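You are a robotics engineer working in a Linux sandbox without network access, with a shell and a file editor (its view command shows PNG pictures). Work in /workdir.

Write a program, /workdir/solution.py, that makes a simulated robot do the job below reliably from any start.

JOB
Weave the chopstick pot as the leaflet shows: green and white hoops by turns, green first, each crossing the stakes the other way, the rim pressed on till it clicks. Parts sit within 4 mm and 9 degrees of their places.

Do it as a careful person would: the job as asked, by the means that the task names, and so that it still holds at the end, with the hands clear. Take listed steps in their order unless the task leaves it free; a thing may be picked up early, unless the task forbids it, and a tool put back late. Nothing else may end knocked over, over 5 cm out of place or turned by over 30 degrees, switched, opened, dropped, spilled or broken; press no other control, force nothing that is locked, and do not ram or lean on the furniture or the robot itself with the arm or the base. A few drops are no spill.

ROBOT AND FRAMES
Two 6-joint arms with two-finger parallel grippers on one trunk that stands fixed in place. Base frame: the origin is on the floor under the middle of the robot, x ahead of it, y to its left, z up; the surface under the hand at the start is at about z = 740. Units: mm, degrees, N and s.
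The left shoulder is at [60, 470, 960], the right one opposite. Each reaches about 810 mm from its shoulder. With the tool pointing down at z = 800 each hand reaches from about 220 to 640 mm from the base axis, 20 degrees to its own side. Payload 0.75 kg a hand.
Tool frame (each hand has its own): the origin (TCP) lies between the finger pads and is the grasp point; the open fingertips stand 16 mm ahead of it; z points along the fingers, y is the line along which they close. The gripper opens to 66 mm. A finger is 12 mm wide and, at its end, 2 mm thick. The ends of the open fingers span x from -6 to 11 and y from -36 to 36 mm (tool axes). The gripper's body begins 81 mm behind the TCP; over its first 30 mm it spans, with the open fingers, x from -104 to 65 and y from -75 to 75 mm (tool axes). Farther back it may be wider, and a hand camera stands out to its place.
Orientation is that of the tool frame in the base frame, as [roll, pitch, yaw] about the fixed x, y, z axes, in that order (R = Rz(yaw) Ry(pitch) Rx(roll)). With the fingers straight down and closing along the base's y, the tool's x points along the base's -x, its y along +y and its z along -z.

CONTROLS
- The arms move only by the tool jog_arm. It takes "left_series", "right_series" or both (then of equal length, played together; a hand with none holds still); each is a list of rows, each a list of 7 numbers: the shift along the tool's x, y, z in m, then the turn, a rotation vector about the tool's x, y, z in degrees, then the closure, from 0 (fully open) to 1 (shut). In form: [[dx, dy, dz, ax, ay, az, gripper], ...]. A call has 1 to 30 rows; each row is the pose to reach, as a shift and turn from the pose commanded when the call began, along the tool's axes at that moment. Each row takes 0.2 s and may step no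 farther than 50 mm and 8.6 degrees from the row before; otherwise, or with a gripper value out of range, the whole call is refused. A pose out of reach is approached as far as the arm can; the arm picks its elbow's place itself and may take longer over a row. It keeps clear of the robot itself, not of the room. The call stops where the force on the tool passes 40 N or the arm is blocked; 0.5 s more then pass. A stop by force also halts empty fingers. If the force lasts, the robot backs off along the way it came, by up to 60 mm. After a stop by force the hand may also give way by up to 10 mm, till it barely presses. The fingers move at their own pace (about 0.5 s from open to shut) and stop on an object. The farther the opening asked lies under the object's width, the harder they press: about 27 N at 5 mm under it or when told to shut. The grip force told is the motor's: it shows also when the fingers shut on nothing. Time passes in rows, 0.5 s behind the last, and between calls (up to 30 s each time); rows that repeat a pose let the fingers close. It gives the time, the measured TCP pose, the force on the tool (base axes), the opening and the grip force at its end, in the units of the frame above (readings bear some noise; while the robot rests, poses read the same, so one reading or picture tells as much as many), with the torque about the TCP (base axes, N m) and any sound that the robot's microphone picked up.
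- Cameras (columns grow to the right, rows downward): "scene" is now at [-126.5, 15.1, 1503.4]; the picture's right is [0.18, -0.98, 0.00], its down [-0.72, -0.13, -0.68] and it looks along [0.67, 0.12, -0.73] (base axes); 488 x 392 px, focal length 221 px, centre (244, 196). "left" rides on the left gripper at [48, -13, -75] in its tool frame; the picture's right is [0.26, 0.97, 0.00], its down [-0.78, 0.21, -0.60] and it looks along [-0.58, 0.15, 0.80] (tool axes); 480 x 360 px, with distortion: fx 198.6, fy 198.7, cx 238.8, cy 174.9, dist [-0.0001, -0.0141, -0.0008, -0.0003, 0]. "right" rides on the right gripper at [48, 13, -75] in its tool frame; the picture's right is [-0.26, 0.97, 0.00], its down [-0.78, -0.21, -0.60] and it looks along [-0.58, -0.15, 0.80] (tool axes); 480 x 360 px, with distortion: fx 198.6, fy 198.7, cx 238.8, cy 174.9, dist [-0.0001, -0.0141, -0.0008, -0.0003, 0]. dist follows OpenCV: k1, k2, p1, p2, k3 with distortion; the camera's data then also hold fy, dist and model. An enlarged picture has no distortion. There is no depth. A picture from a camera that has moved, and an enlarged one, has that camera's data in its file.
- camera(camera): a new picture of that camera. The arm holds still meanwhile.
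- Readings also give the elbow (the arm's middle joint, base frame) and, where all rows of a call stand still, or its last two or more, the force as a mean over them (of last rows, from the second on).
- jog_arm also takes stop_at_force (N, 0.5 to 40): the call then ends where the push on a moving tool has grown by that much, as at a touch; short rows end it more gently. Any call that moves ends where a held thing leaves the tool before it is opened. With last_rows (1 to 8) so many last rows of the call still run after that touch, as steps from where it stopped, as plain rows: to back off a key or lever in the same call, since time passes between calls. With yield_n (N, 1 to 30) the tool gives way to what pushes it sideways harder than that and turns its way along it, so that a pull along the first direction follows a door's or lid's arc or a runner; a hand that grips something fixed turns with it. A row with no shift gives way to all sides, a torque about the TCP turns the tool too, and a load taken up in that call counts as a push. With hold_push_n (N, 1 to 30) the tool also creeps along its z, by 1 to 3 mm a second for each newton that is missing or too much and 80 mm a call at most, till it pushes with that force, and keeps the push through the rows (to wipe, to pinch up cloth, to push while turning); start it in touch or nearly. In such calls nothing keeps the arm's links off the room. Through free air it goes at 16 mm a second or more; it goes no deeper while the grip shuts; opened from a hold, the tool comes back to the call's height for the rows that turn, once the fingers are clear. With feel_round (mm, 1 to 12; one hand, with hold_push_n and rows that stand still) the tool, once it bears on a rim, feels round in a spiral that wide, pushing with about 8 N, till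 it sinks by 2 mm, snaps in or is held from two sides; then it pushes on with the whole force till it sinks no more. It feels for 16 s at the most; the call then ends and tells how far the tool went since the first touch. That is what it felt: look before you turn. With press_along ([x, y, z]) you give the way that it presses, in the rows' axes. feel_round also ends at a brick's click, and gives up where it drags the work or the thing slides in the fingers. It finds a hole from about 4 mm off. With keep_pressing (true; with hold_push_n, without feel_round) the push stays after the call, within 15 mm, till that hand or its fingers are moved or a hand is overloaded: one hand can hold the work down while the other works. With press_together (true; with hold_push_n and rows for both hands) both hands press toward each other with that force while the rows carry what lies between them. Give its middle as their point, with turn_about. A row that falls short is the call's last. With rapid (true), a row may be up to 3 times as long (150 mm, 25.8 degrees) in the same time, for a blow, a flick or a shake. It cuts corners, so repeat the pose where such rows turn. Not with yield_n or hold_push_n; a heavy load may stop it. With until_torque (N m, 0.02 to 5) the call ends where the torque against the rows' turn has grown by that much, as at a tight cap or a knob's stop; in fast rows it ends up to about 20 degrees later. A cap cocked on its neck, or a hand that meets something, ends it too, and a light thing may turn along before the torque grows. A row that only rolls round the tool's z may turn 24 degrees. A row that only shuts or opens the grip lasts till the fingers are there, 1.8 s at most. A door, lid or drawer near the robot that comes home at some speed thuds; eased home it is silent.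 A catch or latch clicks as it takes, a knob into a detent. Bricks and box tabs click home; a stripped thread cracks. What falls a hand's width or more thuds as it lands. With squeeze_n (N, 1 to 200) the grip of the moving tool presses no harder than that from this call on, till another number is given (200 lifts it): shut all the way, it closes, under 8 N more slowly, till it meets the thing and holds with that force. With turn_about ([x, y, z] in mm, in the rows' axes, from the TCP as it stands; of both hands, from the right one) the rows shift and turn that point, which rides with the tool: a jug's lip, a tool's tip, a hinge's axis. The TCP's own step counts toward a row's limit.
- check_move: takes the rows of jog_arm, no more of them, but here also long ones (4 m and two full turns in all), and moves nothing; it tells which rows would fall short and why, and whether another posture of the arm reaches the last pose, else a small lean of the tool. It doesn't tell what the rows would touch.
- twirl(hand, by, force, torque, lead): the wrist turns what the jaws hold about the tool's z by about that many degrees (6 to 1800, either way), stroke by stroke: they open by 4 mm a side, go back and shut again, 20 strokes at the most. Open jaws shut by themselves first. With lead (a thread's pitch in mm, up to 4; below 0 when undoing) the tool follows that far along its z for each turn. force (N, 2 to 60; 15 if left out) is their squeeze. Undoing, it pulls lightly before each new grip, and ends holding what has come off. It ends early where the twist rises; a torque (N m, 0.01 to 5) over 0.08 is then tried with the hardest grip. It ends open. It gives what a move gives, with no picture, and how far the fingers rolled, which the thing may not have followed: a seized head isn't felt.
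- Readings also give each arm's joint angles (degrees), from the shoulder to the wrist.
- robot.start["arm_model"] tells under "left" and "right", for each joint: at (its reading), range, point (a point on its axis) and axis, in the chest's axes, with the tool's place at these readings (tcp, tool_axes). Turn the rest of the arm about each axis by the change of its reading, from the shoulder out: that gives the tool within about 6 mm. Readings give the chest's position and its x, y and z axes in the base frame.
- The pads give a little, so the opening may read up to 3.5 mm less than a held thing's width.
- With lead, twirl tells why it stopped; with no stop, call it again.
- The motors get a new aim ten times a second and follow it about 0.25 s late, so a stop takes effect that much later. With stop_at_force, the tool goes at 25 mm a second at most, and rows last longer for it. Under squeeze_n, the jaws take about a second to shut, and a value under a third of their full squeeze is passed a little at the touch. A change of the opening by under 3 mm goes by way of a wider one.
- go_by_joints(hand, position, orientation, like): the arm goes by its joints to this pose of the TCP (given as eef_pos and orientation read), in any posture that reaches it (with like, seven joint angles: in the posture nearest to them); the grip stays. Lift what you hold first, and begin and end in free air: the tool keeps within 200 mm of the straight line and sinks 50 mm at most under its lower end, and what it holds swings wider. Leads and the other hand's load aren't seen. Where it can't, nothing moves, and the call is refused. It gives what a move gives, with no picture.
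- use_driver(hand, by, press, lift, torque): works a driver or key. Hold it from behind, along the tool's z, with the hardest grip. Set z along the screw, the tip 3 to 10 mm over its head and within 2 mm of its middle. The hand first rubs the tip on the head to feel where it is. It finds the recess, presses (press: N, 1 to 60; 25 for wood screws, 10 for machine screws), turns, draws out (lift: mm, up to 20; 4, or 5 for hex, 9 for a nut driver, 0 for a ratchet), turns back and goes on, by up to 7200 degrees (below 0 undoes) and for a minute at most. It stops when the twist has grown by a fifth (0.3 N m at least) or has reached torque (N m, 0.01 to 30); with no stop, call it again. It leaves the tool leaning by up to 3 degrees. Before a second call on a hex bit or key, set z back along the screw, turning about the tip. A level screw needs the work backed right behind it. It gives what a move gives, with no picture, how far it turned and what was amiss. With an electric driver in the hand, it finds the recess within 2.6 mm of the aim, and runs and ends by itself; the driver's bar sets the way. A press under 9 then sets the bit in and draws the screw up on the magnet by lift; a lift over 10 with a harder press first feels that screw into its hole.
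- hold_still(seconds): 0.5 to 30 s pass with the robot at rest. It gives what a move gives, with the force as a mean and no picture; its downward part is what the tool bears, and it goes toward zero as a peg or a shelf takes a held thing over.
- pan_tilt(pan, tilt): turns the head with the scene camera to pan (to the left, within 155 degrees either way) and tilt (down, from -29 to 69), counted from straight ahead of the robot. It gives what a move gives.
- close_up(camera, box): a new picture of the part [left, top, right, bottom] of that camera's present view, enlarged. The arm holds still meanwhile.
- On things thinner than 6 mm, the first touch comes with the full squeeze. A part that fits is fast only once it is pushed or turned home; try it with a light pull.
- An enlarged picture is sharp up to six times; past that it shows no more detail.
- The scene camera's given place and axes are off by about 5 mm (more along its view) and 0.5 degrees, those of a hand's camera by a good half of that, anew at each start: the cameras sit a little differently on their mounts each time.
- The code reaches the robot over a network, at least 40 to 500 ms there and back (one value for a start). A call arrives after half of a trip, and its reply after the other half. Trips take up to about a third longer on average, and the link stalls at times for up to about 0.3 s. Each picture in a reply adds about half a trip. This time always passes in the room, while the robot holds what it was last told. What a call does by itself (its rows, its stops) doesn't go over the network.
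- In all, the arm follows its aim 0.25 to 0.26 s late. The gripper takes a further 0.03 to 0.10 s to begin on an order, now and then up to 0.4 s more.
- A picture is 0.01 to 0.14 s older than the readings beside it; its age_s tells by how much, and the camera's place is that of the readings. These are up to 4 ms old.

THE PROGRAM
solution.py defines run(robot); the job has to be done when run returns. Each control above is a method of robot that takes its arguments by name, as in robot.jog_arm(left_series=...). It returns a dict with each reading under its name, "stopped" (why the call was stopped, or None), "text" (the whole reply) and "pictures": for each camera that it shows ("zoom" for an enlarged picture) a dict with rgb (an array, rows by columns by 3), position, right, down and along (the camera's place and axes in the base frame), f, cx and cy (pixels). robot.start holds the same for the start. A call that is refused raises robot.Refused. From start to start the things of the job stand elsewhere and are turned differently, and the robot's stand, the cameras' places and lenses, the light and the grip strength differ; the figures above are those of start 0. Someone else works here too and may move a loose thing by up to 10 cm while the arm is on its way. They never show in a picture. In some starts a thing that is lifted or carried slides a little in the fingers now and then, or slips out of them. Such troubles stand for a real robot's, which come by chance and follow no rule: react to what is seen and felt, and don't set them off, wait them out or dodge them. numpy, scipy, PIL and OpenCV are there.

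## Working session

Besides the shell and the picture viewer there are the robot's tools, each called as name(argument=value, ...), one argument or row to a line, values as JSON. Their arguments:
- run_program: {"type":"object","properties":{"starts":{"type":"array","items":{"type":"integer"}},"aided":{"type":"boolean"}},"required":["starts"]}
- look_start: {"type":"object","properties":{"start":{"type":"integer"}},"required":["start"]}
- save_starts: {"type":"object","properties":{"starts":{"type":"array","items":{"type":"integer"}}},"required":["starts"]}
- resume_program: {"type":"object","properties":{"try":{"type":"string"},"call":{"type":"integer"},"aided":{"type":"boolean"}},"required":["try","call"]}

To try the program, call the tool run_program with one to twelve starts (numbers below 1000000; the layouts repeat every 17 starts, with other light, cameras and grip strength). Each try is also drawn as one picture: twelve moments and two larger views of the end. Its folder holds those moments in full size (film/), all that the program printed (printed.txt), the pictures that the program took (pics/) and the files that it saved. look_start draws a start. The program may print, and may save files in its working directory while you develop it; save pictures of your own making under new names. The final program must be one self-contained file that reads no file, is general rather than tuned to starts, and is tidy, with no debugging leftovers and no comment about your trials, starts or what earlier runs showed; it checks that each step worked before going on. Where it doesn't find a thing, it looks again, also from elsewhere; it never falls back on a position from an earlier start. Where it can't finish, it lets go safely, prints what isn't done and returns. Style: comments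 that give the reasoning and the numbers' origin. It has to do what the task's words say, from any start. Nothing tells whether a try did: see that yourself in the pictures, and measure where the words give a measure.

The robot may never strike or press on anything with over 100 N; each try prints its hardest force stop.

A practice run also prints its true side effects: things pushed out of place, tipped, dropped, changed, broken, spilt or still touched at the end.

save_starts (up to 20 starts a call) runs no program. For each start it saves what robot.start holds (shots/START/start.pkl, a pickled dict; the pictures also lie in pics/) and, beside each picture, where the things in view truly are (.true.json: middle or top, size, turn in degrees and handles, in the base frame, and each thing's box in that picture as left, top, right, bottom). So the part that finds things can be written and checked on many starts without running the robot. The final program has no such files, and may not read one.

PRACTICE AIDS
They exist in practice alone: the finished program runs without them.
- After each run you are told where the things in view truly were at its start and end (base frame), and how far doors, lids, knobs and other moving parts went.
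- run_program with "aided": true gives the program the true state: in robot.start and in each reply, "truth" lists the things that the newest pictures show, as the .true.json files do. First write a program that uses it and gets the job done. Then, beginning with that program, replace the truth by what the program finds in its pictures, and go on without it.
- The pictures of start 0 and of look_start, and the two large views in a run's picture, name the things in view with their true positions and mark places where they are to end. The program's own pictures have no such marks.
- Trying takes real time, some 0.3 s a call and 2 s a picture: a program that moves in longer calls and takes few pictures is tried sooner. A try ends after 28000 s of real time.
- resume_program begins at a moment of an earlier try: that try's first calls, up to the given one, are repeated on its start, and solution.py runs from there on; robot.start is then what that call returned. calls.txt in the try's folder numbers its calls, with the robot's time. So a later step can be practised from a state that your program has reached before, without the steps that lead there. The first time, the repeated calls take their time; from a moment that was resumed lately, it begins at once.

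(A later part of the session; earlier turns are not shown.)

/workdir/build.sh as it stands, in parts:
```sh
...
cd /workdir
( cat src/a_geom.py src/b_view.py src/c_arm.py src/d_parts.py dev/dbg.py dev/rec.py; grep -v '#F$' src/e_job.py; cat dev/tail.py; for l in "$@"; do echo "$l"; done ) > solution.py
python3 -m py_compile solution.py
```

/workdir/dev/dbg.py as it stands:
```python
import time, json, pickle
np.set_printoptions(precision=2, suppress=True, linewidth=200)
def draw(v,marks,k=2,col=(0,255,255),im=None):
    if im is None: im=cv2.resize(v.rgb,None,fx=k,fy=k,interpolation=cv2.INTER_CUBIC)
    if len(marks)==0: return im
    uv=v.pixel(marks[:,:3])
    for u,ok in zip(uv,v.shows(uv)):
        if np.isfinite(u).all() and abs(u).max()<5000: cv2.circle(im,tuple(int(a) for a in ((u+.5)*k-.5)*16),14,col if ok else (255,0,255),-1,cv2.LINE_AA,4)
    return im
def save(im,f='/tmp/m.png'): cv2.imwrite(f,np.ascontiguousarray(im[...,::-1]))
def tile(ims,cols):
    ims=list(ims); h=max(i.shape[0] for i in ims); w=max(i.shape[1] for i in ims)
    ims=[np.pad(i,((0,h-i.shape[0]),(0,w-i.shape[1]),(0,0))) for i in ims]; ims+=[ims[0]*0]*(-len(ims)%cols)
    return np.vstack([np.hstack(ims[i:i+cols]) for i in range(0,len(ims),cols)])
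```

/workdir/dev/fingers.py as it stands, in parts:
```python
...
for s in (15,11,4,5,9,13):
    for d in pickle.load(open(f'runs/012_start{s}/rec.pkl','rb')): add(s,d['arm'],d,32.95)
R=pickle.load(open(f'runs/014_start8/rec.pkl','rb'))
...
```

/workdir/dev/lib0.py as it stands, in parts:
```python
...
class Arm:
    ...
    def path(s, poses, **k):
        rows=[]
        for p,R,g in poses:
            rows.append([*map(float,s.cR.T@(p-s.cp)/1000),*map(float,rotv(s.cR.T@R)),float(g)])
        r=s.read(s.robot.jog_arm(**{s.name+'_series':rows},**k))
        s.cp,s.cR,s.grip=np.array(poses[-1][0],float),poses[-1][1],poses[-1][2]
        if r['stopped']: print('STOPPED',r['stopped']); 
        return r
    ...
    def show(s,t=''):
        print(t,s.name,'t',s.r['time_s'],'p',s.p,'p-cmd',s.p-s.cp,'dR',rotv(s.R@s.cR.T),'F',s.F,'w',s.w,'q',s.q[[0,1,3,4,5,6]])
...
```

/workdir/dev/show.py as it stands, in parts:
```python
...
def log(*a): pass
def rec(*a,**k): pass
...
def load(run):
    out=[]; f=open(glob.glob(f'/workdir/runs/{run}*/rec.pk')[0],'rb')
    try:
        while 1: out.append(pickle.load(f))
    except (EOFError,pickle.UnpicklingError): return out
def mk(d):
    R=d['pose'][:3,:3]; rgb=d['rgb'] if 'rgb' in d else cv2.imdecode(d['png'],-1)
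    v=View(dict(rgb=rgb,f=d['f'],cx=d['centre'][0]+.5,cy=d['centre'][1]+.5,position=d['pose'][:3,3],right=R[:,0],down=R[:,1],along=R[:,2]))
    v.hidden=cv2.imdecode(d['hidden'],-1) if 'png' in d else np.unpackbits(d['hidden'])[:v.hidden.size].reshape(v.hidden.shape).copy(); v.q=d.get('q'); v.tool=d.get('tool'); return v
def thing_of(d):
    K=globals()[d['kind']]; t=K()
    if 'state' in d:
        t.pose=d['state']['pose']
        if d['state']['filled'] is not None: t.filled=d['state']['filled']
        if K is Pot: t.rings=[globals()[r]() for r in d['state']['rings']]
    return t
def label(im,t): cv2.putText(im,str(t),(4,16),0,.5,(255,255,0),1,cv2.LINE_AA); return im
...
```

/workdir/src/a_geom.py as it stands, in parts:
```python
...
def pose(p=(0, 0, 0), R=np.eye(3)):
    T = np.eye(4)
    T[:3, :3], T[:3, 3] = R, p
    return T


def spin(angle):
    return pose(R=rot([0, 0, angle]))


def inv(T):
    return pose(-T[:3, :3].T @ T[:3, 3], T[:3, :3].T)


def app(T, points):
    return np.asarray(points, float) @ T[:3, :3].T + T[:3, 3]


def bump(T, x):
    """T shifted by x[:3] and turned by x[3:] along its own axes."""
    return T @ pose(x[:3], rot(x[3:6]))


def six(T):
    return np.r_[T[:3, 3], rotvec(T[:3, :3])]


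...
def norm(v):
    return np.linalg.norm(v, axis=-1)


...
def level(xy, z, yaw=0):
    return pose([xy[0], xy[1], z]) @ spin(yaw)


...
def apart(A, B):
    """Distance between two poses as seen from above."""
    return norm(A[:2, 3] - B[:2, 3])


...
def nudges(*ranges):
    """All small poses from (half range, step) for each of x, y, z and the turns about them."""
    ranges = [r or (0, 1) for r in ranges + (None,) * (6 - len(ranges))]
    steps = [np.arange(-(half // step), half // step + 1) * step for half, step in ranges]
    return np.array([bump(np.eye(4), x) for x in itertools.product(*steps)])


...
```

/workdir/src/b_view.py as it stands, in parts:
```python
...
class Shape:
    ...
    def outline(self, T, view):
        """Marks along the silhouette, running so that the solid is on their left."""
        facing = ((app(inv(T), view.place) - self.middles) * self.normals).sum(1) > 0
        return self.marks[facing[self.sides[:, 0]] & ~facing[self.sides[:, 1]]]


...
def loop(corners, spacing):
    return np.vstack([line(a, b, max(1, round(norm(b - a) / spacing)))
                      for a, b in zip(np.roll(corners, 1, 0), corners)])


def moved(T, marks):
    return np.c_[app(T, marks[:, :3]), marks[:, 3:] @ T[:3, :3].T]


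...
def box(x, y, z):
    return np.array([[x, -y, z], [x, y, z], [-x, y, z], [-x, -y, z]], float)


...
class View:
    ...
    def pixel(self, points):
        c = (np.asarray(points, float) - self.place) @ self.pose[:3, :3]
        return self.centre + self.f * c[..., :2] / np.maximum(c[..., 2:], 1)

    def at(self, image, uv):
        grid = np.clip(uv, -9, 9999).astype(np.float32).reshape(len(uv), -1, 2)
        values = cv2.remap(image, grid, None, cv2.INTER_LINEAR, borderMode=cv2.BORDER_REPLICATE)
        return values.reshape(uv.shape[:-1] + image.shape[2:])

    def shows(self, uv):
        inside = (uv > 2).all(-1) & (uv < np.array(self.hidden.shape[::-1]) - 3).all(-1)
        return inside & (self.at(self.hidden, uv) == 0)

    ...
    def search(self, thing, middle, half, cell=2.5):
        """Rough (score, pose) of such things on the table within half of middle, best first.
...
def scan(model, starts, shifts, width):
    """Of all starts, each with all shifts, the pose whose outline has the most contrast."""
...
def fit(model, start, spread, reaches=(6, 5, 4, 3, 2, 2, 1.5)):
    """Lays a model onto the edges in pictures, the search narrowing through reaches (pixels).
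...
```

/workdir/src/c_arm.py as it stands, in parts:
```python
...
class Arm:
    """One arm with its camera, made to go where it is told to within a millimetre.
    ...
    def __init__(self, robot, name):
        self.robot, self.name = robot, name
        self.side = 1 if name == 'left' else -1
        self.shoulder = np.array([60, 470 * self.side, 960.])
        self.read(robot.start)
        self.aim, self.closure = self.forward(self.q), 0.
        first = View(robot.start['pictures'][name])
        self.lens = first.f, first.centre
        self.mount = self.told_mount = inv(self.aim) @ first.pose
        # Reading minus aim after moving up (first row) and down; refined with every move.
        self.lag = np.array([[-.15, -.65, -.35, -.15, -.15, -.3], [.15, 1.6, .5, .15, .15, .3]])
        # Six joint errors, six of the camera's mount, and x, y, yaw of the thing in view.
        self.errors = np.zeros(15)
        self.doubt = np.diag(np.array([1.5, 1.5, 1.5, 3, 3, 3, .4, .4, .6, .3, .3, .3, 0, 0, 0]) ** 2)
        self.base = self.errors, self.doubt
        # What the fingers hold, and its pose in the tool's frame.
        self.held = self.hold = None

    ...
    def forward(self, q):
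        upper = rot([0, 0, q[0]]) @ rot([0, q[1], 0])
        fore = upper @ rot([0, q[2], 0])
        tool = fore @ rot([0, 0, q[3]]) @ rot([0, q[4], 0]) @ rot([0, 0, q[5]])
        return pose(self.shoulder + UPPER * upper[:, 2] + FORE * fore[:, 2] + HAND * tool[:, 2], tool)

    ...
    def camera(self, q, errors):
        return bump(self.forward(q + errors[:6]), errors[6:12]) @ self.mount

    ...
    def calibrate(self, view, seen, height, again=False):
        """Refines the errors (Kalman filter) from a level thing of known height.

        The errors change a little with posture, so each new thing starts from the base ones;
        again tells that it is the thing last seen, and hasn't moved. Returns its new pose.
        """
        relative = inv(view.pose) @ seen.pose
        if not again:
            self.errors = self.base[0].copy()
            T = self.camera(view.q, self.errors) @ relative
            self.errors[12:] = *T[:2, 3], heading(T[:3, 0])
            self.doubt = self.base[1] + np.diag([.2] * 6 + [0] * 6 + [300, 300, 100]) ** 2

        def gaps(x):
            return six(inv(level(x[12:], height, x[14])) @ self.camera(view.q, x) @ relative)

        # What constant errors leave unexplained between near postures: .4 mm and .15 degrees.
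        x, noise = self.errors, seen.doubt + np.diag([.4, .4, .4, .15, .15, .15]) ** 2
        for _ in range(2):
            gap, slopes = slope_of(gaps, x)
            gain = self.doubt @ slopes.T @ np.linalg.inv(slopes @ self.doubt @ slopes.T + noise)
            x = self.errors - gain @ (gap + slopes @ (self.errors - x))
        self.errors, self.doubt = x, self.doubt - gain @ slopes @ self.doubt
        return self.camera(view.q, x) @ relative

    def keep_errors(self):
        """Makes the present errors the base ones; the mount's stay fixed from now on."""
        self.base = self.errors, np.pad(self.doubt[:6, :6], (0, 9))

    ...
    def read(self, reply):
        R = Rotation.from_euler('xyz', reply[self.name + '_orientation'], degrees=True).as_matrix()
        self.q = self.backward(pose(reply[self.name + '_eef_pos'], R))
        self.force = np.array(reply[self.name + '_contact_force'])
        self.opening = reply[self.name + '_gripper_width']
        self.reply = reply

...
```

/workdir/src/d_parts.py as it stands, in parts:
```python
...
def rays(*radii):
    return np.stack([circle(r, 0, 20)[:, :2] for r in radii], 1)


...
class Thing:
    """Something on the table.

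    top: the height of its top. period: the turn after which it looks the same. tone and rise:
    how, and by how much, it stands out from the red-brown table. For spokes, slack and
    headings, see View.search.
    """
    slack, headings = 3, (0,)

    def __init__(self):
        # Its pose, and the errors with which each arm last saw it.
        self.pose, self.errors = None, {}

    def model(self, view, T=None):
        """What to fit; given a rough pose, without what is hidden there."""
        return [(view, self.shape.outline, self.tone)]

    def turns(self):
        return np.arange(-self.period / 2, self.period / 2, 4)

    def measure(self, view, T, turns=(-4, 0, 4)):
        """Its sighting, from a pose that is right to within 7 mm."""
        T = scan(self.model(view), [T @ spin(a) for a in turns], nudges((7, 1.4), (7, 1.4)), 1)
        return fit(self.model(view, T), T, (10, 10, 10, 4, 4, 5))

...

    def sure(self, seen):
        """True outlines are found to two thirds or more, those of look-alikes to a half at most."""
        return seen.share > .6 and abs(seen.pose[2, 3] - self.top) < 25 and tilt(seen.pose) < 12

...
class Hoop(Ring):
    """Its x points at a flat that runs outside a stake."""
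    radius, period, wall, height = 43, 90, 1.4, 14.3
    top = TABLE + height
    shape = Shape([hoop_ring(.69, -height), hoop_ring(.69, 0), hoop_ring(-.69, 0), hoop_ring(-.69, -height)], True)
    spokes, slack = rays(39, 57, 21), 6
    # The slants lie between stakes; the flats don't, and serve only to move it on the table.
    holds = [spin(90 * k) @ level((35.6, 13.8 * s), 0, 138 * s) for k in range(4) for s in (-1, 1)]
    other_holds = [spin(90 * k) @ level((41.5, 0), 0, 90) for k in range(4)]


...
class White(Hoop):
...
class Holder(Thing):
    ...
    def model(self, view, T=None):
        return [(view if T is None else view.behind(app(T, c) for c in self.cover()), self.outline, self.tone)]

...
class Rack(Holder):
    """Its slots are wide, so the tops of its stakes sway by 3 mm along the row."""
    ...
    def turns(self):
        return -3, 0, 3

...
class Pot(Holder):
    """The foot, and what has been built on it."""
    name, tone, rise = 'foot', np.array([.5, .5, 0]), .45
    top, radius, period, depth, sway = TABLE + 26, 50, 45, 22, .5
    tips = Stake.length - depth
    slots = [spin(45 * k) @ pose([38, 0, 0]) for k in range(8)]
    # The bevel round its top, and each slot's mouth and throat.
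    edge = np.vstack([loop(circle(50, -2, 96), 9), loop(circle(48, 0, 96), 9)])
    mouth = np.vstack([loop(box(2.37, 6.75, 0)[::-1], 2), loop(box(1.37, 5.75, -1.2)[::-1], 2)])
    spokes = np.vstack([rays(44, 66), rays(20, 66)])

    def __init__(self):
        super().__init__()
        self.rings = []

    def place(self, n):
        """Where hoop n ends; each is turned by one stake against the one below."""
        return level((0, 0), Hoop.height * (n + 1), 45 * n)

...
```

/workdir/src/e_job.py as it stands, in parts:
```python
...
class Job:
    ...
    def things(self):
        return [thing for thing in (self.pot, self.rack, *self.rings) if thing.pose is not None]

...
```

```bash
cd /workdir; head -40 runs/016_start3/log.txt | cut -c1-200;head -8 runs/016_start5/log.txt | cut -c1-200; python3 dev/show.py 016_start5 'c<17' 4
```

```text
   0     0 --- step
   6    11 mount right [-0.61  0.07 -1.36  0.    0.   -0.01] 1.0
   6    11     see right white hoop [263.61 -40.7  754.16  -0.34  -0.41   7.07] moved False 0.93 [-0.    0.51  0.33  0.97  0.13 -0.1 ]
   9    18     see right white hoop [305.76 -40.89 754.46  -0.06   0.21   6.74] moved [ 11.21 -12.84  -2.61  -0.75   4.79  -0.28] 0.87 [ 0.    0.4  -0.01 -1.89 -2.58  0.21]
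  11    24     see right white hoop [303.37 -47.55 754.45   0.28  -0.04   5.96] moved [-1.97 -1.81 -0.37  1.11 -0.08  0.01] 0.95 [ 0.25  0.45 -0.09 -2.5  -1.68  1.31]
  14    34     see right white hoop [299.53 -43.81 754.79  -0.73  -0.24   4.95] moved [-0.75 -0.04  0.01 -1.7  -0.44  0.11] 0.93 [ 0.38  0.35  0.04 -1.93 -1.99  2.41]
  16    40     see right white hoop [298.78 -44.99 754.91  -0.24   0.17   6.13] moved [-0.42 -0.25  0.61  0.75  0.72  0.08] 0.91 [ 0.34  0.31  0.08 -1.86 -1.84  1.16]
  16    40 studied right [  0.34   0.31   0.08  -1.86  -1.84   1.16   0.54   0.36   0.31  -0.17  -0.11   0.01 299.   -44.78   6.13] [ 1.48  0.25  0.34  0.13  0.21  0.88  0.34  0.35  0.57  0.11  0.12  
  20    51 mount left [-1.32 -1.17  3.33 -0.    0.    0.  ] 1.0
  20    51     see left foot [471.83 206.82 765.92   0.36  -0.21   3.67] moved False 0.82 [ 0.    0.07  0.02 -0.91 -0.17 -0.  ]
  22    56     see left foot [461.66 203.98 766.     0.05  -0.05   3.27] moved [-2.04  0.48 -1.36  0.11 -0.94 -0.22] 0.93 [ 0.   -0.04  0.04 -1.86  0.58  0.18]
  24    61     see left foot [460.71 202.84 766.01   0.03  -0.07   2.6 ] moved [ 0.44 -1.61 -0.08 -0.05 -0.35  0.03] 0.91 [-0.03 -0.08  0.12 -1.84  0.6   0.85]
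  27    71     see left foot [460.79 204.08 766.31  -0.22  -0.04   1.91] moved [-0.79  0.58  0.35 -0.46  0.02  0.01] 0.95 [-0.03  0.2  -0.32 -1.66  0.94  1.51]
  29    78     see left foot [459.05 204.33 766.22   0.06   0.02   3.06] moved [ 0.35 -0.43  0.57  0.64 -0.39 -0.03] 0.91 [-0.03 -0.04  0.08 -1.78  0.88  0.32]
  29    78 studied left [ -0.03  -0.04   0.08  -1.78   0.88   0.32   0.13  -0.33   0.13   0.31  -0.1    0.   459.1  204.28   3.12] [ 1.5   0.2   0.26  0.12  0.17  0.66  0.33  0.34  0.55  0.11  0.11  0
  29    78 --- step
  31    84     see left foot [459.3  203.92 766.57   0.25   1.27   2.96] moved [-0.12 -0.2   0.    0.26  1.3  -0.11] 0.85 [-0.03 -0.07  0.06 -1.77  0.86  0.32]
  31    84     see left rack [660.37 122.78 769.5   -0.34  -2.8   81.97] moved False 0.78 [-0.02 -0.13  0.04 -1.79  0.84  0.31]
  31    84     see left rim [528.08  10.07 759.73   1.96  -0.84  -0.47] moved False 0.89 [-0.02  0.16  0.15 -1.77  0.95  0.34]
  31    84     see left green hoop [445.41 360.33 760.13  -2.82   0.17  11.73] moved False 0.95 [-0.04 -0.    0.1  -1.73  0.93  0.32]
  31    84     see left white hoop [401.54 -54.04 757.2    1.63  -0.7   -9.95] moved False 0.89 [ 0.01 -0.02  0.09 -1.89  0.88  0.33]
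  33    92     see left green hoop [260.   339.17 757.14   1.05   5.27  12.48] moved False 0.84 [-0.04 -0.13  0.09 -1.67  0.65  0.19]
  33    92     see left green hoop [309.73 464.7  754.98   0.94   5.3  -16.03] moved False 0.92 [-0.04 -0.15 -0.01 -1.74  0.79  0.27]
  35    97     see left green hoop [572.37 563.62 759.12  -0.79   2.05  11.72] moved False 0.82 [-0.03 -0.04  0.09 -1.75  0.83  0.29]
  38   107     see right white hoop [ 470.75 -187.86  756.35    0.78    3.18  -36.28] moved False 0.94 [ 0.41  0.33  0.05 -1.95 -1.91  1.32]
  38   107     see right white hoop [ 280.2  -172.79  754.5     0.19   -2.25  -35.49] moved False 0.92 [ 0.31  0.34  0.11 -1.81 -1.78  1.06]
  38   107     see right white hoop [299.05 -44.8  755.61  -1.09  -0.51   6.48] moved False 0.9 [ 0.16  0.14  0.07 -1.6  -1.79  0.79]
  38   107 --- step
  38   107 TROUBLE no way to grip a stake
  38   107 --- step
  41   120     see left foot [458.64 203.94 766.62  -0.15   1.25   3.14] moved [-0.93  0.17 -0.18 -0.38  0.04  0.17] 0.84 [-0.03 -0.06  0.07 -1.77  0.86  0.32]
  41   120     see left rack [659.22 122.92 769.84  -0.32  -2.84  81.97] moved [ 0.31  1.81 -0.9   0.11 -0.11 -0.01] 0.78 [-0.02 -0.12  0.05 -1.79  0.85  0.31]
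  41   120     see left rim [528.19   9.35 760.01   1.81  -0.81  -0.46] moved False 0.91 [-0.02  0.1   0.13 -1.78  0.93  0.34]
  41   120     see left green hoop [444.97 360.5  759.26  -2.74  -0.03  11.89] moved False 0.95 [-0.04 -0.01  0.1  -1.72  0.93  0.32]
  41   120     see left white hoop [400.83 -54.09 757.19   1.64  -0.72  -9.97] moved False 0.91 [ 0.   -0.01  0.09 -1.89  0.88  0.34]
  43   128     see left green hoop [256.75 341.45 760.1   -2.59   3.26  12.23] moved False 0.84 [-0.    0.08  0.37 -1.71  0.65  0.2 ]
  43   128     see left green hoop [306.73 465.89 754.35   3.31  -4.59 -18.45] moved False 0.94 [-0.01 -0.03  0.09 -1.84  0.89  0.37]
  45   134     see left green hoop [571.62 565.06 756.14  -2.19   0.06  11.26] moved False 0.83 [-0.05 -0.    0.11 -1.7   0.88  0.24]
  48   144     see right white hoop [ 470.54 -187.9   756.35    0.74    3.16  -36.29] moved False 0.94 [ 0.41  0.32  0.05 -1.95 -1.92  1.32]
  48   144     see right white hoop [ 279.95 -172.9   754.54    0.08   -2.19  -35.42] moved False 0.91 [ 0.31  0.34  0.11 -1.81 -1.78  1.05]
   0     0 --- step
   6    10 mount right [-3.16  0.81  6.23 -0.01 -0.    0.03] 1.0
   6    10     see right white hoop [ 394.66 -236.89  754.24   -1.2    -0.05  -36.46] moved False 1.0 [-0.01 -0.9  -1.    3.1  -4.66 -0.14]
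   9    15     see right white hoop [ 397.99 -275.71  754.31   -0.33    0.33  -34.8 ] moved [ -2.78 -20.02  -0.46   2.06   4.56   1.37] 0.78 [ 0.   -0.87 -0.98 -1.08 -4.83  0.46]
  12    22 TROUBLE the white hoop is not where it was
  12    22 --- step
  18    34 mount right [-0.02 -0.01  0.08 -0.   -0.    0.01] 0.99
  18    34     see right white hoop [ 395.55 -236.16  754.11   -1.35    0.15  -36.52] moved False 0.98 [-0.01 -0.92 -1.03  3.11 -4.85 -0.15]
6
```

View /tmp/m.png

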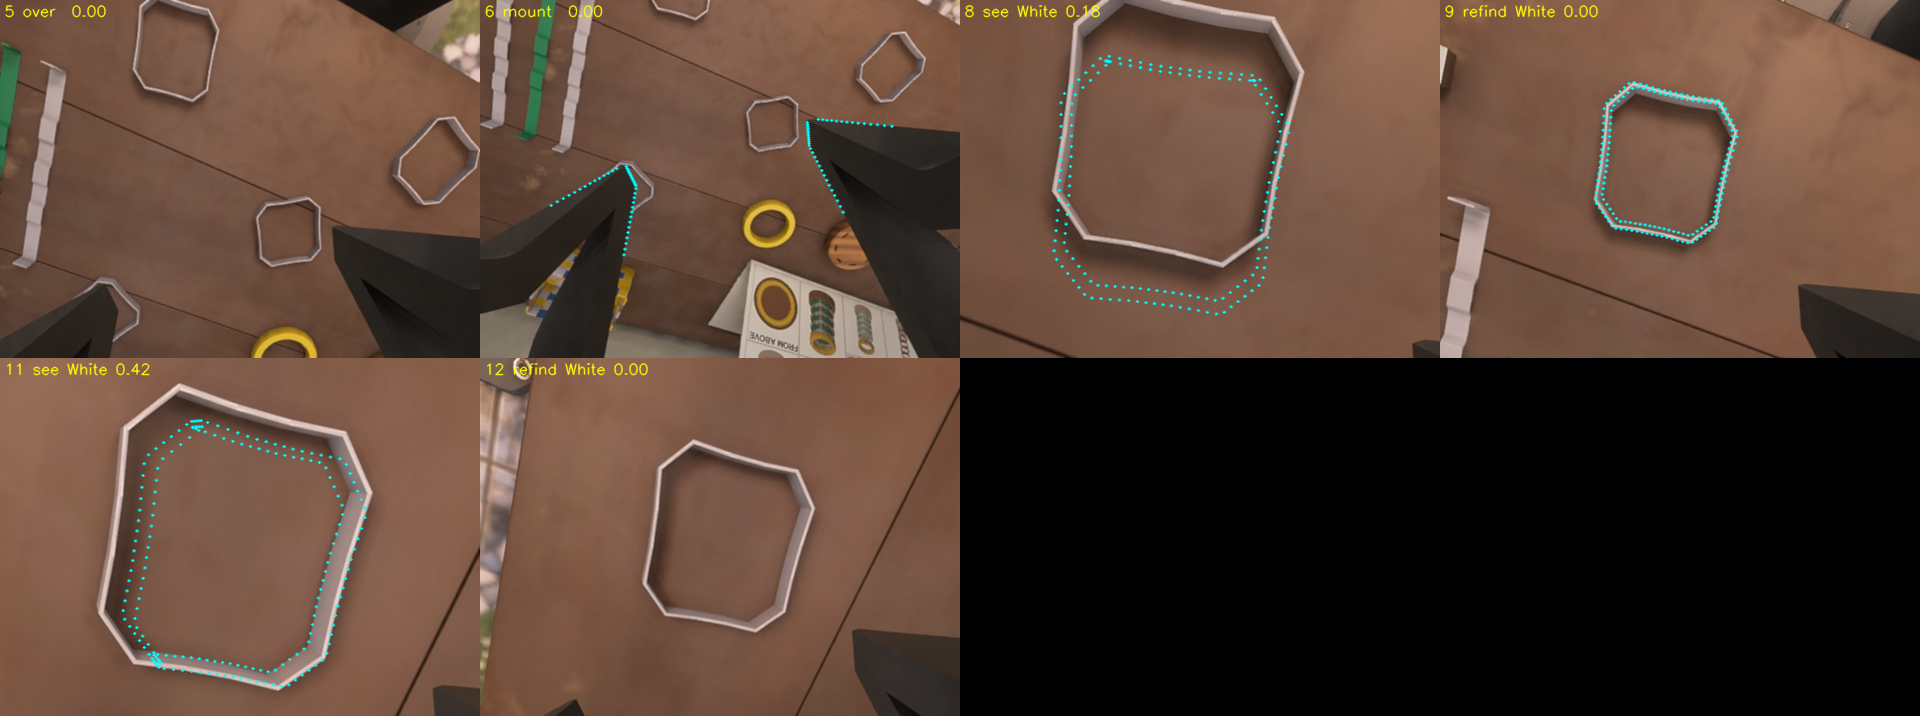

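```bash
cd /workdir; cat > /tmp/t.py <<'EOF'
exec(open('/workdir/dev/show.py').read().split("if __name__")[0])
R=[d for d in load('016_start3') if d['tag']=='over']
ims=[]
for d in R[2:4]:
    v=mk(d); rack=Rack(range(8)); im=None
    print(v.search(rack,d['spot'][:3,3],230)[:5] and [(round(s,2),six(T)) for s,T in v.search(rack,d['spot'][:3,3],230)[:5]])
    for s,T in v.search(rack,d['spot'][:3,3],230)[:5]:
        seen=rack.measure(v,T,rack.turns()); print(six(seen.pose),seen.share)
        im=draw(rack.model(v,seen.pose)[0][0],moved(seen.pose,rack.edge),2,im=im)
    ims.append(im)
save(tile(ims,2))
EOF
python3 /tmp/t.py
```

```text
[(np.float32(0.41), array([480. , 147.5, 770. ,   0. ,   0. , 110. ])), (np.float32(0.39), array([592.5, -27.5, 770. ,   0. ,   0. , 135. ])), (np.float32(0.37), array([662.5, 130. , 770. ,   0. ,   0. ,  85. ])), (np.float32(0.36), array([397.5, 202.5, 770. ,   0. ,   0. ,   0. ])), (np.float32(0.33), array([437.5, 262.5, 770. ,   0. ,   0. , 105. ]))]
[485.07 152.45 770.33   0.02   0.01 106.  ] 0.1125
[586.73 -22.86 769.26  -0.37  -0.08 131.62] 0.2676056338028169
[659.67 123.31 767.95  -0.17  -2.77  81.96] 0.7764705882352941
[388.1  206.33 774.06  -0.22  -0.87   0.92] 0.38571428571428573
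[429.97 266.76 767.95   0.36  -0.02 107.57] 0.09615384615384616
[(np.float32(0.79), array([282.5, 137.5, 770. ,   0. ,   0. ,  60. ])), (np.float32(0.57), array([395. , 192.5, 770. ,   0. ,   0. ,   5. ])), (np.float32(0.4), array([477.5, 147.5, 770. ,   0. ,   0. , 110. ])), (np.float32(0.39), array([252.5,  82.5, 770. ,   0. ,   0. ,  55. ])), (np.float32(0.37), array([510., 230., 770.,   0.,   0.,  25.]))]
[282.39 130.58 772.03  -0.72  -0.45  64.01] 1.0
[388.85 201.95 768.82  -0.2    0.29   5.83] 0.2625
[474.83 139.54 769.76  -0.72   0.99 116.48] 0.33962264150943394
[258.23  90.06 771.92  -0.38   0.22  61.62] 0.4675324675324675
[513.   237.38 770.33   0.41   0.52  20.78] 0.5227272727272727
```

View /tmp/m.png

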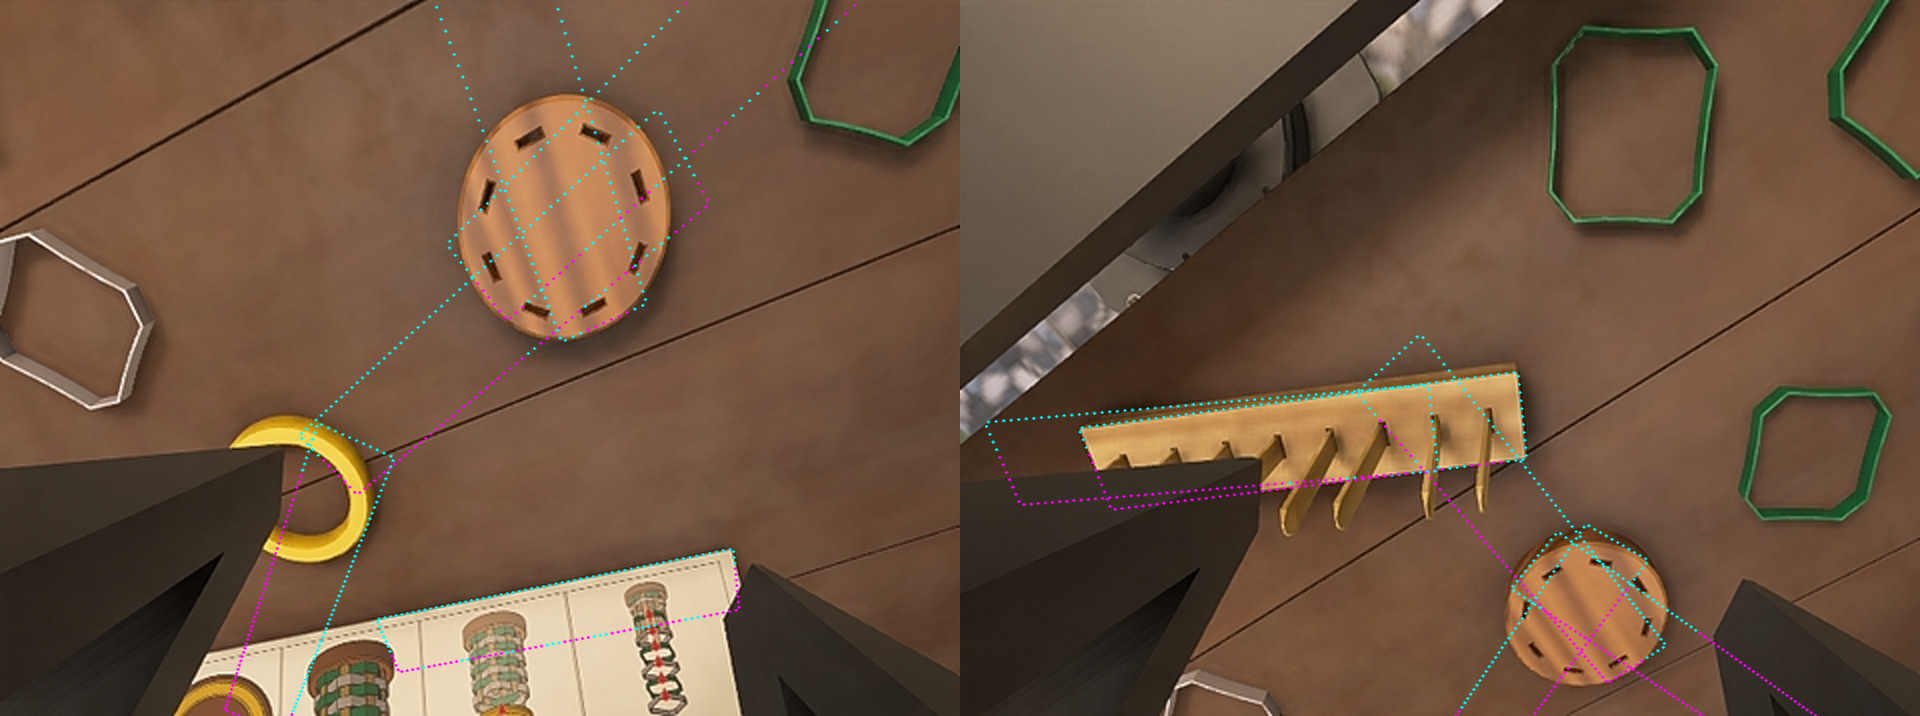

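```bash
cd /workdir; python3 - <<'EOF'
s=open('src/d_parts.py').read()
old=s[s.index("    def measure(self, view, T, turns"):s.index("    def sure(self, seen)")]
new='''    def measure(self, view, T):
        """Its sighting, from a pose that is right to within 7 mm across and 8 % in range."""
        starts = [pose((T[:3, 3] - view.place) * far) @ T @ spin(turn)
                  for far in (0, -.04, .04, -.08, .08) for turn in (0, -4, 4)]
        T = scan(self.model(view), starts, nudges((7, 1.4), (7, 1.4)), 1)
        # The search for edges begins 2.5 mm to each side.
        first = max(6, round(2.5 * view.f / norm(T[:3, 3] - view.place)))
        return fit(self.model(view, T), T, (10, 10, 10, 4, 4, 5), (first, first, 6, 5, 4, 3, 2, 2, 1.5))

    def find(self, view, near, half):
        """Sightings of such things within half of a place, the nearest first."""
        found = []
        for _, T in view.search(self, near[:3, 3], half)[:5]:
            T = scan(self.model(view), [T @ spin(turn) for turn in self.turns], nudges((6, 2), (6, 2)), 1.5)
            found.append(self.measure(view, T))
        return sorted(filter(self.sure, found), key=lambda seen: apart(seen.pose, near))

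'''
s=s.replace(old,new)
s=s.replace('''    def turns(self):
        return np.arange(-self.period / 2, self.period / 2, 4)

''','').replace('''    def turns(self):
        return -3, 0, 3

''','').replace("    slack, headings = 3, (0,)\n","    slack, headings, turns = 3, (0,), (0,)\n")
s=s.replace("    spokes, slack = rays(39, 57, 21), 6\n","    spokes, slack, turns = rays(39, 57, 21), 6, range(0, 90, 5)\n")
s=s.replace("    spokes = np.vstack([rays(44, 66), rays(20, 66)])\n","    spokes, turns = np.vstack([rays(44, 66), rays(20, 66)]), range(0, 45, 3)\n")
open('src/d_parts.py','w').write(s)
s=open('src/c_arm.py').read()
old=s[s.index("        # Six joint errors, six of"):s.index("        # What the fingers hold")]
new='''        # The six joints' errors, and x, y and yaw of the thing in view; the task tells of 2 to 6 degrees.
        self.errors, self.doubt = np.zeros(9), np.diag([1.5, 1.5, 1.5, 3, 3, 3, 0, 0, 0]) ** 2
        self.keep_errors()
'''
s=s.replace(old,new)
s=s.replace("return bump(self.forward(q + errors[:6]), errors[6:12]) @ self.mount","return self.forward(q + errors[:6]) @ self.mount")
s=s.replace("self.errors[12:] = *T","self.errors[6:] = *T").replace("np.diag([.2] * 6 + [0] * 6 + [300, 300, 100])","np.diag([.2] * 6 + [300, 300, 100])").replace("level(x[12:], height, x[14])","level(x[6:], height, x[8])")
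s=s.replace('''        """Makes the present errors the base ones; the mount's stay fixed from now on."""
        self.base = self.errors, np.pad(self.doubt[:6, :6], (0, 9))''','''        self.base = self.errors, np.pad(self.doubt[:6, :6], (0, 3))''')
s=s.replace('''.4 mm and .15 degrees.
        x, noise = self.errors, seen.doubt + np.diag([.4, .4, .4, .15, .15, .15]) ** 2''','''.5 mm and .25 degrees.
        x, noise = self.errors, seen.doubt + np.diag([.5, .5, .5, .25, .25, .25]) ** 2''')
open('src/c_arm.py','w').write(s)
EOF
cat > /tmp/t.py <<'EOF'
exec(open('/workdir/dev/show.py').read().split("if __name__")[0])
sys.path.insert(0,'/workdir/dev'); from layouts import things
for d in [d for d in load('016_start5') if d['tag'] in('see','refind')][:4]:
    v=mk(d); t=thing_of(d)
    if d['tag']=='see': s=t.measure(v,d['T0']); print('see',six(s.pose),s.share)
    else: print([(six(s.pose),s.share) for s in t.find(v,d['T0'],40)])
for tone,rise in (((0,1,-.5),.3),((0,1,-.8),.2),((0,1,-1),.15)):
  Rack.tone,Rack.rise=np.array(tone),rise; tr,fa=[],[]
  for s in (15,11,4,5,9,13,3):
    R=pickle.load(open(f'runs/012_start{s}/rec.pkl','rb')) if s!=3 else [dict(d,xy=d['spot'][:2,3]) for d in load('016_start3') if d['tag']=='over'][:6]
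    c=np.mean([t['centre'] for t in things(s) if 'stake' in t['name']],0)[:2]; b=[]
    for d in R:
        if d['arm']!='left': continue
        v=mk(d); rack=Rack(range(8))
        for sc,T in v.search(rack,np.r_[d['xy'],755],230)[:3]:
            seen=rack.measure(v,T)
            if rack.sure(seen): (b if norm(seen.pose[:2,3]-c)<45 else fa).append((round(float(sc),2),round(float(seen.share),2)))
    tr.append(b)
  print(tone,'true',tr,'false',fa)
EOF
python3 /tmp/t.py
```

```text
see [ 392.9  -249.69  760.18    5.31    2.52  -32.14] 0.3048780487804878
[(array([ 380.52, -251.35,  754.16,    4.28,    1.08,   54.85]), np.float64(0.7865853658536586))]
see [ 398.38 -278.05  751.07    1.81   -4.47  -33.09] 0.3423913043478261
[]
(0, 1, -0.5) true [[(0.53, 0.7)], [(0.53, 1.0)], [(0.72, 0.92)], [(0.56, 0.98), (0.97, 1.0)], [(0.66, 1.0)], [(0.7, 0.91)], [(0.79, 1.0)]] false [(0.7, 0.64), (0.51, 0.82), (0.57, 0.72), (0.54, 0.61), (0.46, 0.76), (0.42, 0.66), (0.39, 0.81), (0.37, 0.75)]
(0, 1, -0.8) true [[], [(0.55, 0.96)], [], [(0.55, 0.97), (0.98, 0.68)], [(0.67, 0.79)], [(0.71, 0.94)], [(0.74, 0.84)]] false [(0.32, 0.84), (0.35, 0.84)]
(0, 1, -1) true [[], [(0.57, 0.88)], [(0.75, 0.83)], [(0.57, 1.0), (1.0, 0.76)], [(0.68, 0.92)], [(0.71, 0.89)], [(0.74, 0.88)]] false [(0.43, 0.66)]
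```

```bash
cd /workdir; cat > /tmp/t.py <<'EOF'
exec(open('/workdir/dev/show.py').read().split("if __name__")[0])
ims=[]
D=[d for d in load('016_start5') if d['tag'] in('see','refind')][2:4]+[d for d in load('016_start3') if d['tag'] in('see',)][2:3]
for d in D:
    v=mk(d); t=thing_of(d); s=t.measure(v,d['T0']); print(six(s.pose),s.share)
    ims.append(draw(v,moved(s.pose,t.shape.outline(s.pose,v)),1))
    for tone in ((0,0,1),(-1,0,1),(-.6,0,1)):
        g=v.log@np.float32(tone); g=np.uint8(np.clip((g-np.median(g))*200+100,0,255)); ims.append(np.dstack([g]*3))
save(tile(ims,4))
EOF
python3 /tmp/t.py
```

```text
[ 398.38 -278.05  751.07    1.81   -4.47  -33.09] 0.3423913043478261
[ 399.74 -278.    750.17    0.9    -3.42  -33.31] 0.46195652173913043
[302.64 -47.67 754.47  -1.41  -0.55   6.06] 0.9239130434782609
```

View /tmp/m.png

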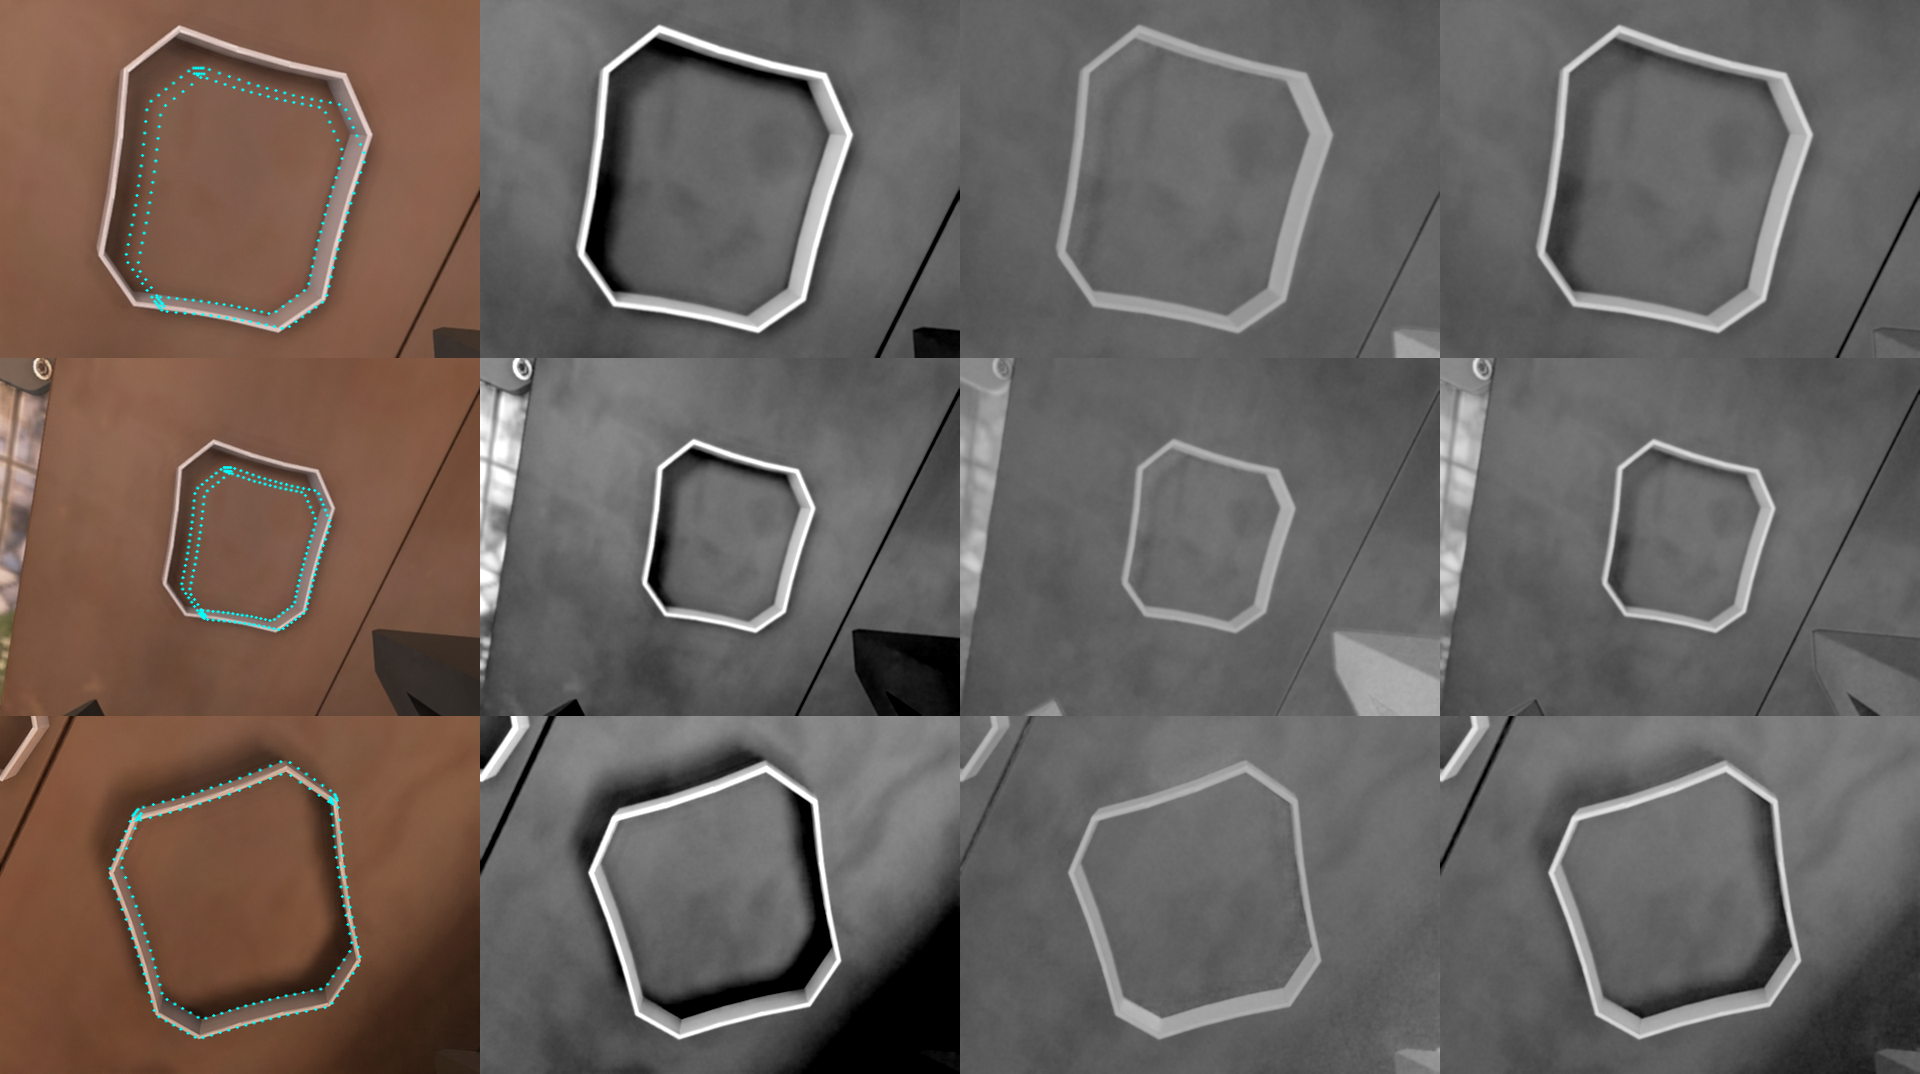

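```bash
cd /workdir; cat > /tmp/t.py <<'EOF'
exec(open('/workdir/dev/show.py').read().split("if __name__")[0])
class Fake: pass
r=Fake(); r.start=pickle.load(open('shots/5/start.pkl','rb')); A=Arm(r,'right')
White.tone=np.array([-.6,0,1])
R=load('016_start5'); ims=[]
for d in R[:6]:
    if d['tag']=='mount': A.mount=inv(d['T'])@d['tool']@A.mount
for d in R[:6]:
    v=mk(d); v.pose=A.camera(v.q,np.zeros(9)); t=White(); print(d['tag'],v.q,v.place)
    im=None
    for sc,T in v.search(t,np.array([400,-220,754.]),200)[:4]:
        best=None
        for far in (0,-.15,.15):
            X=pose((T[:3,3]-v.place)*far)@T
            X=scan(t.model(v), [X @ spin(turn) for turn in t.turns], nudges((6, 2), (6, 2)), 1.5); s=t.measure(v,X)
            if best is None or s.share>best.share: best=s
        print('   ',round(sc,2),six(best.pose),round(best.share,2),np.sqrt(np.diag(best.doubt))); im=draw(v,moved(best.pose,t.shape.outline(best.pose,v)),1,im=im)
    ims.append(im if im is not None else v.rgb)
save(tile(ims,3))
EOF
python3 /tmp/t.py
```

```text
over [ 34.44  34.89  39.68  -0.01 110.38  -1.84] [ 385.4  -233.73 1177.18]
    0.8 [ 475.85 -115.32  752.91   -6.07    0.03   74.86] 0.93 [0.76 0.44 2.81 1.15 1.31 0.74]
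    0.59 [ 364.47 -292.2   753.03    3.37    5.47   52.27] 0.86 [0.32 0.3  1.66 1.46 1.37 0.61]
mount [ 34.44  34.89  39.69  -0.   110.37  -1.84] [ 385.4  -233.73 1177.18]
    0.92 [ 474.09 -117.68  764.19   -6.41    3.19   74.43] 0.93 [0.83 0.47 2.87 1.52 1.5  0.9 ]
    0.36 [352.    -3.75 747.87  -5.93  -4.23  26.95] 0.87 [0.59 1.44 2.97 1.06 1.26 0.96]
see [33.31 28.21 76.55 -3.22 86.95 -1.23] [ 358.   -268.75 1047.28]
    0.58 [ 354.27 -295.    749.45   -4.09   -5.3    55.24] 0.91 [0.1  0.11 0.39 0.49 0.45 0.19]
refind [33.29 28.21 76.57 -3.22 86.94 -1.24] [ 358.   -268.85 1047.18]
    0.79 [ 354.07 -295.07  750.68   -3.7    -6.78   55.27] 0.95 [0.18 0.18 0.63 0.78 0.73 0.31]
see [ 30.12   0.82 124.86   1.18  40.94  79.84] [ 274.07 -282.57  977.29]
    0.62 [ 343.58 -291.52  757.54   -3.59   -2.17   56.16] 0.89 [0.09 0.08 0.31 0.38 0.37 0.18]
refind [ 30.11   0.84 124.86   1.18  40.94  79.84] [ 274.07 -282.57  977.2 ]
    0.96 [ 343.76 -291.43  757.88   -2.98   -1.92   56.28] 0.93 [0.15 0.13 0.49 0.59 0.6  0.3 ]
```

View /tmp/m.png

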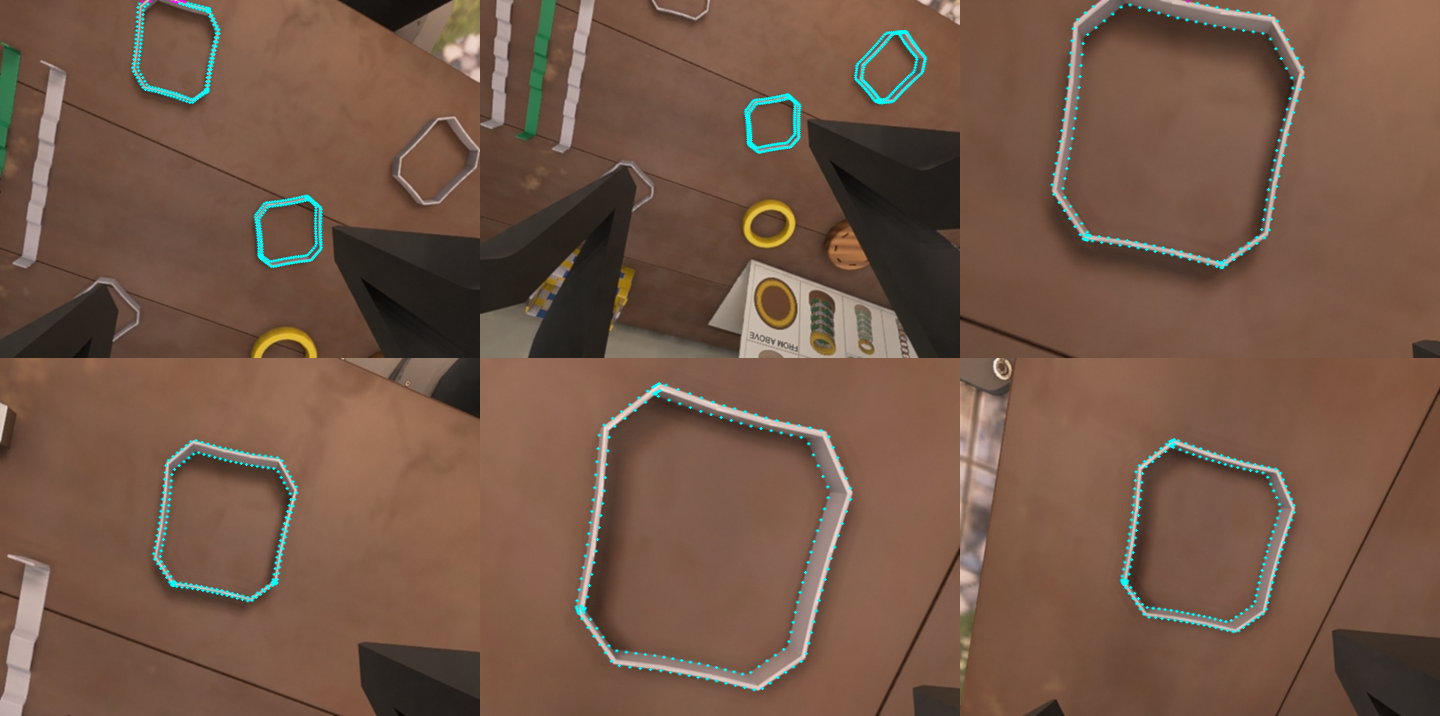

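```bash
cd /workdir; cat > /tmp/t.py <<'EOF'
exec(open('/workdir/dev/show.py').read().split("if __name__")[0])
sys.path.insert(0,'/workdir/dev'); from layouts import things
ims=[]
for s in (15,11,4,5,9,13,3):
    R=pickle.load(open(f'runs/012_start{s}/rec.pkl','rb')) if s!=3 else [dict(d,xy=d['spot'][:2,3]) for d in load('016_start3') if d['tag']=='over'][:6]
    c=np.mean([t['centre'] for t in things(s) if 'stake' in t['name']],0)[:2]; b=[]
    for d in R:
        if d['arm']!='left': continue
        v=mk(d); rack=Rack(range(8)); tab=np.median(v.log[v.hidden==0],0)
        for sc,T in v.search(rack,np.r_[d['xy'],755],230)[:3]:
            seen=rack.measure(v,T)
            if rack.sure(seen):
                uv=v.pixel(app(seen.pose,loop(box(105,12,0),5)[:,:3])); col=np.median(v.at(v.log,uv)[v.shows(uv)],0)-tab
                ok=norm(seen.pose[:2,3]-c)<45
                print(s,ok,round(sc,2),round(seen.share,2),col,'G-B %.2f R-B %.2f'%(col[1]-col[2],col[0]-col[2]),v.shows(uv).mean().round(2))
                ims.append(label(draw(v,moved(seen.pose,rack.edge),1),f'{s} {ok}'))
save(tile(ims,4))
EOF
python3 /tmp/t.py
```

```text
15 False 0.7 0.64 [0.22 0.24 0.08] G-B 0.15 R-B 0.14 0.95
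15 True 0.53 0.7 [0.49 0.5  0.35] G-B 0.15 R-B 0.14 0.71
11 False 0.51 0.82 [0.49 0.67 0.78] G-B -0.11 R-B -0.29 1.0
11 True 0.53 1.0 [0.46 0.42 0.19] G-B 0.23 R-B 0.28 0.47
4 False 0.57 0.72 [0.47 0.68 0.83] G-B -0.15 R-B -0.35 1.0
4 True 0.72 0.92 [0.15 0.14 0.  ] G-B 0.13 R-B 0.14 0.95
4 False 0.54 0.61 [0.15 0.14 0.12] G-B 0.03 R-B 0.03 1.0
5 True 0.56 0.98 [0.43 0.46 0.32] G-B 0.14 R-B 0.12 0.86
5 True 0.97 1.0 [0.44 0.47 0.31] G-B 0.16 R-B 0.13 1.0
9 False 0.46 0.76 [0.49 0.67 0.79] G-B -0.12 R-B -0.30 1.0
9 True 0.66 1.0 [0.32 0.31 0.11] G-B 0.19 R-B 0.20 0.74
13 True 0.7 0.91 [0.38 0.35 0.13] G-B 0.22 R-B 0.25 0.77
13 False 0.42 0.66 [ 0.2   0.19 -0.05] G-B 0.24 R-B 0.25 0.99
13 False 0.39 0.81 [ 0.21  0.21 -0.12] G-B 0.32 R-B 0.32 0.57
3 False 0.37 0.75 [0.58 0.78 0.86] G-B -0.08 R-B -0.28 0.98
3 True 0.79 1.0 [0.5  0.49 0.3 ] G-B 0.19 R-B 0.19 0.77
```

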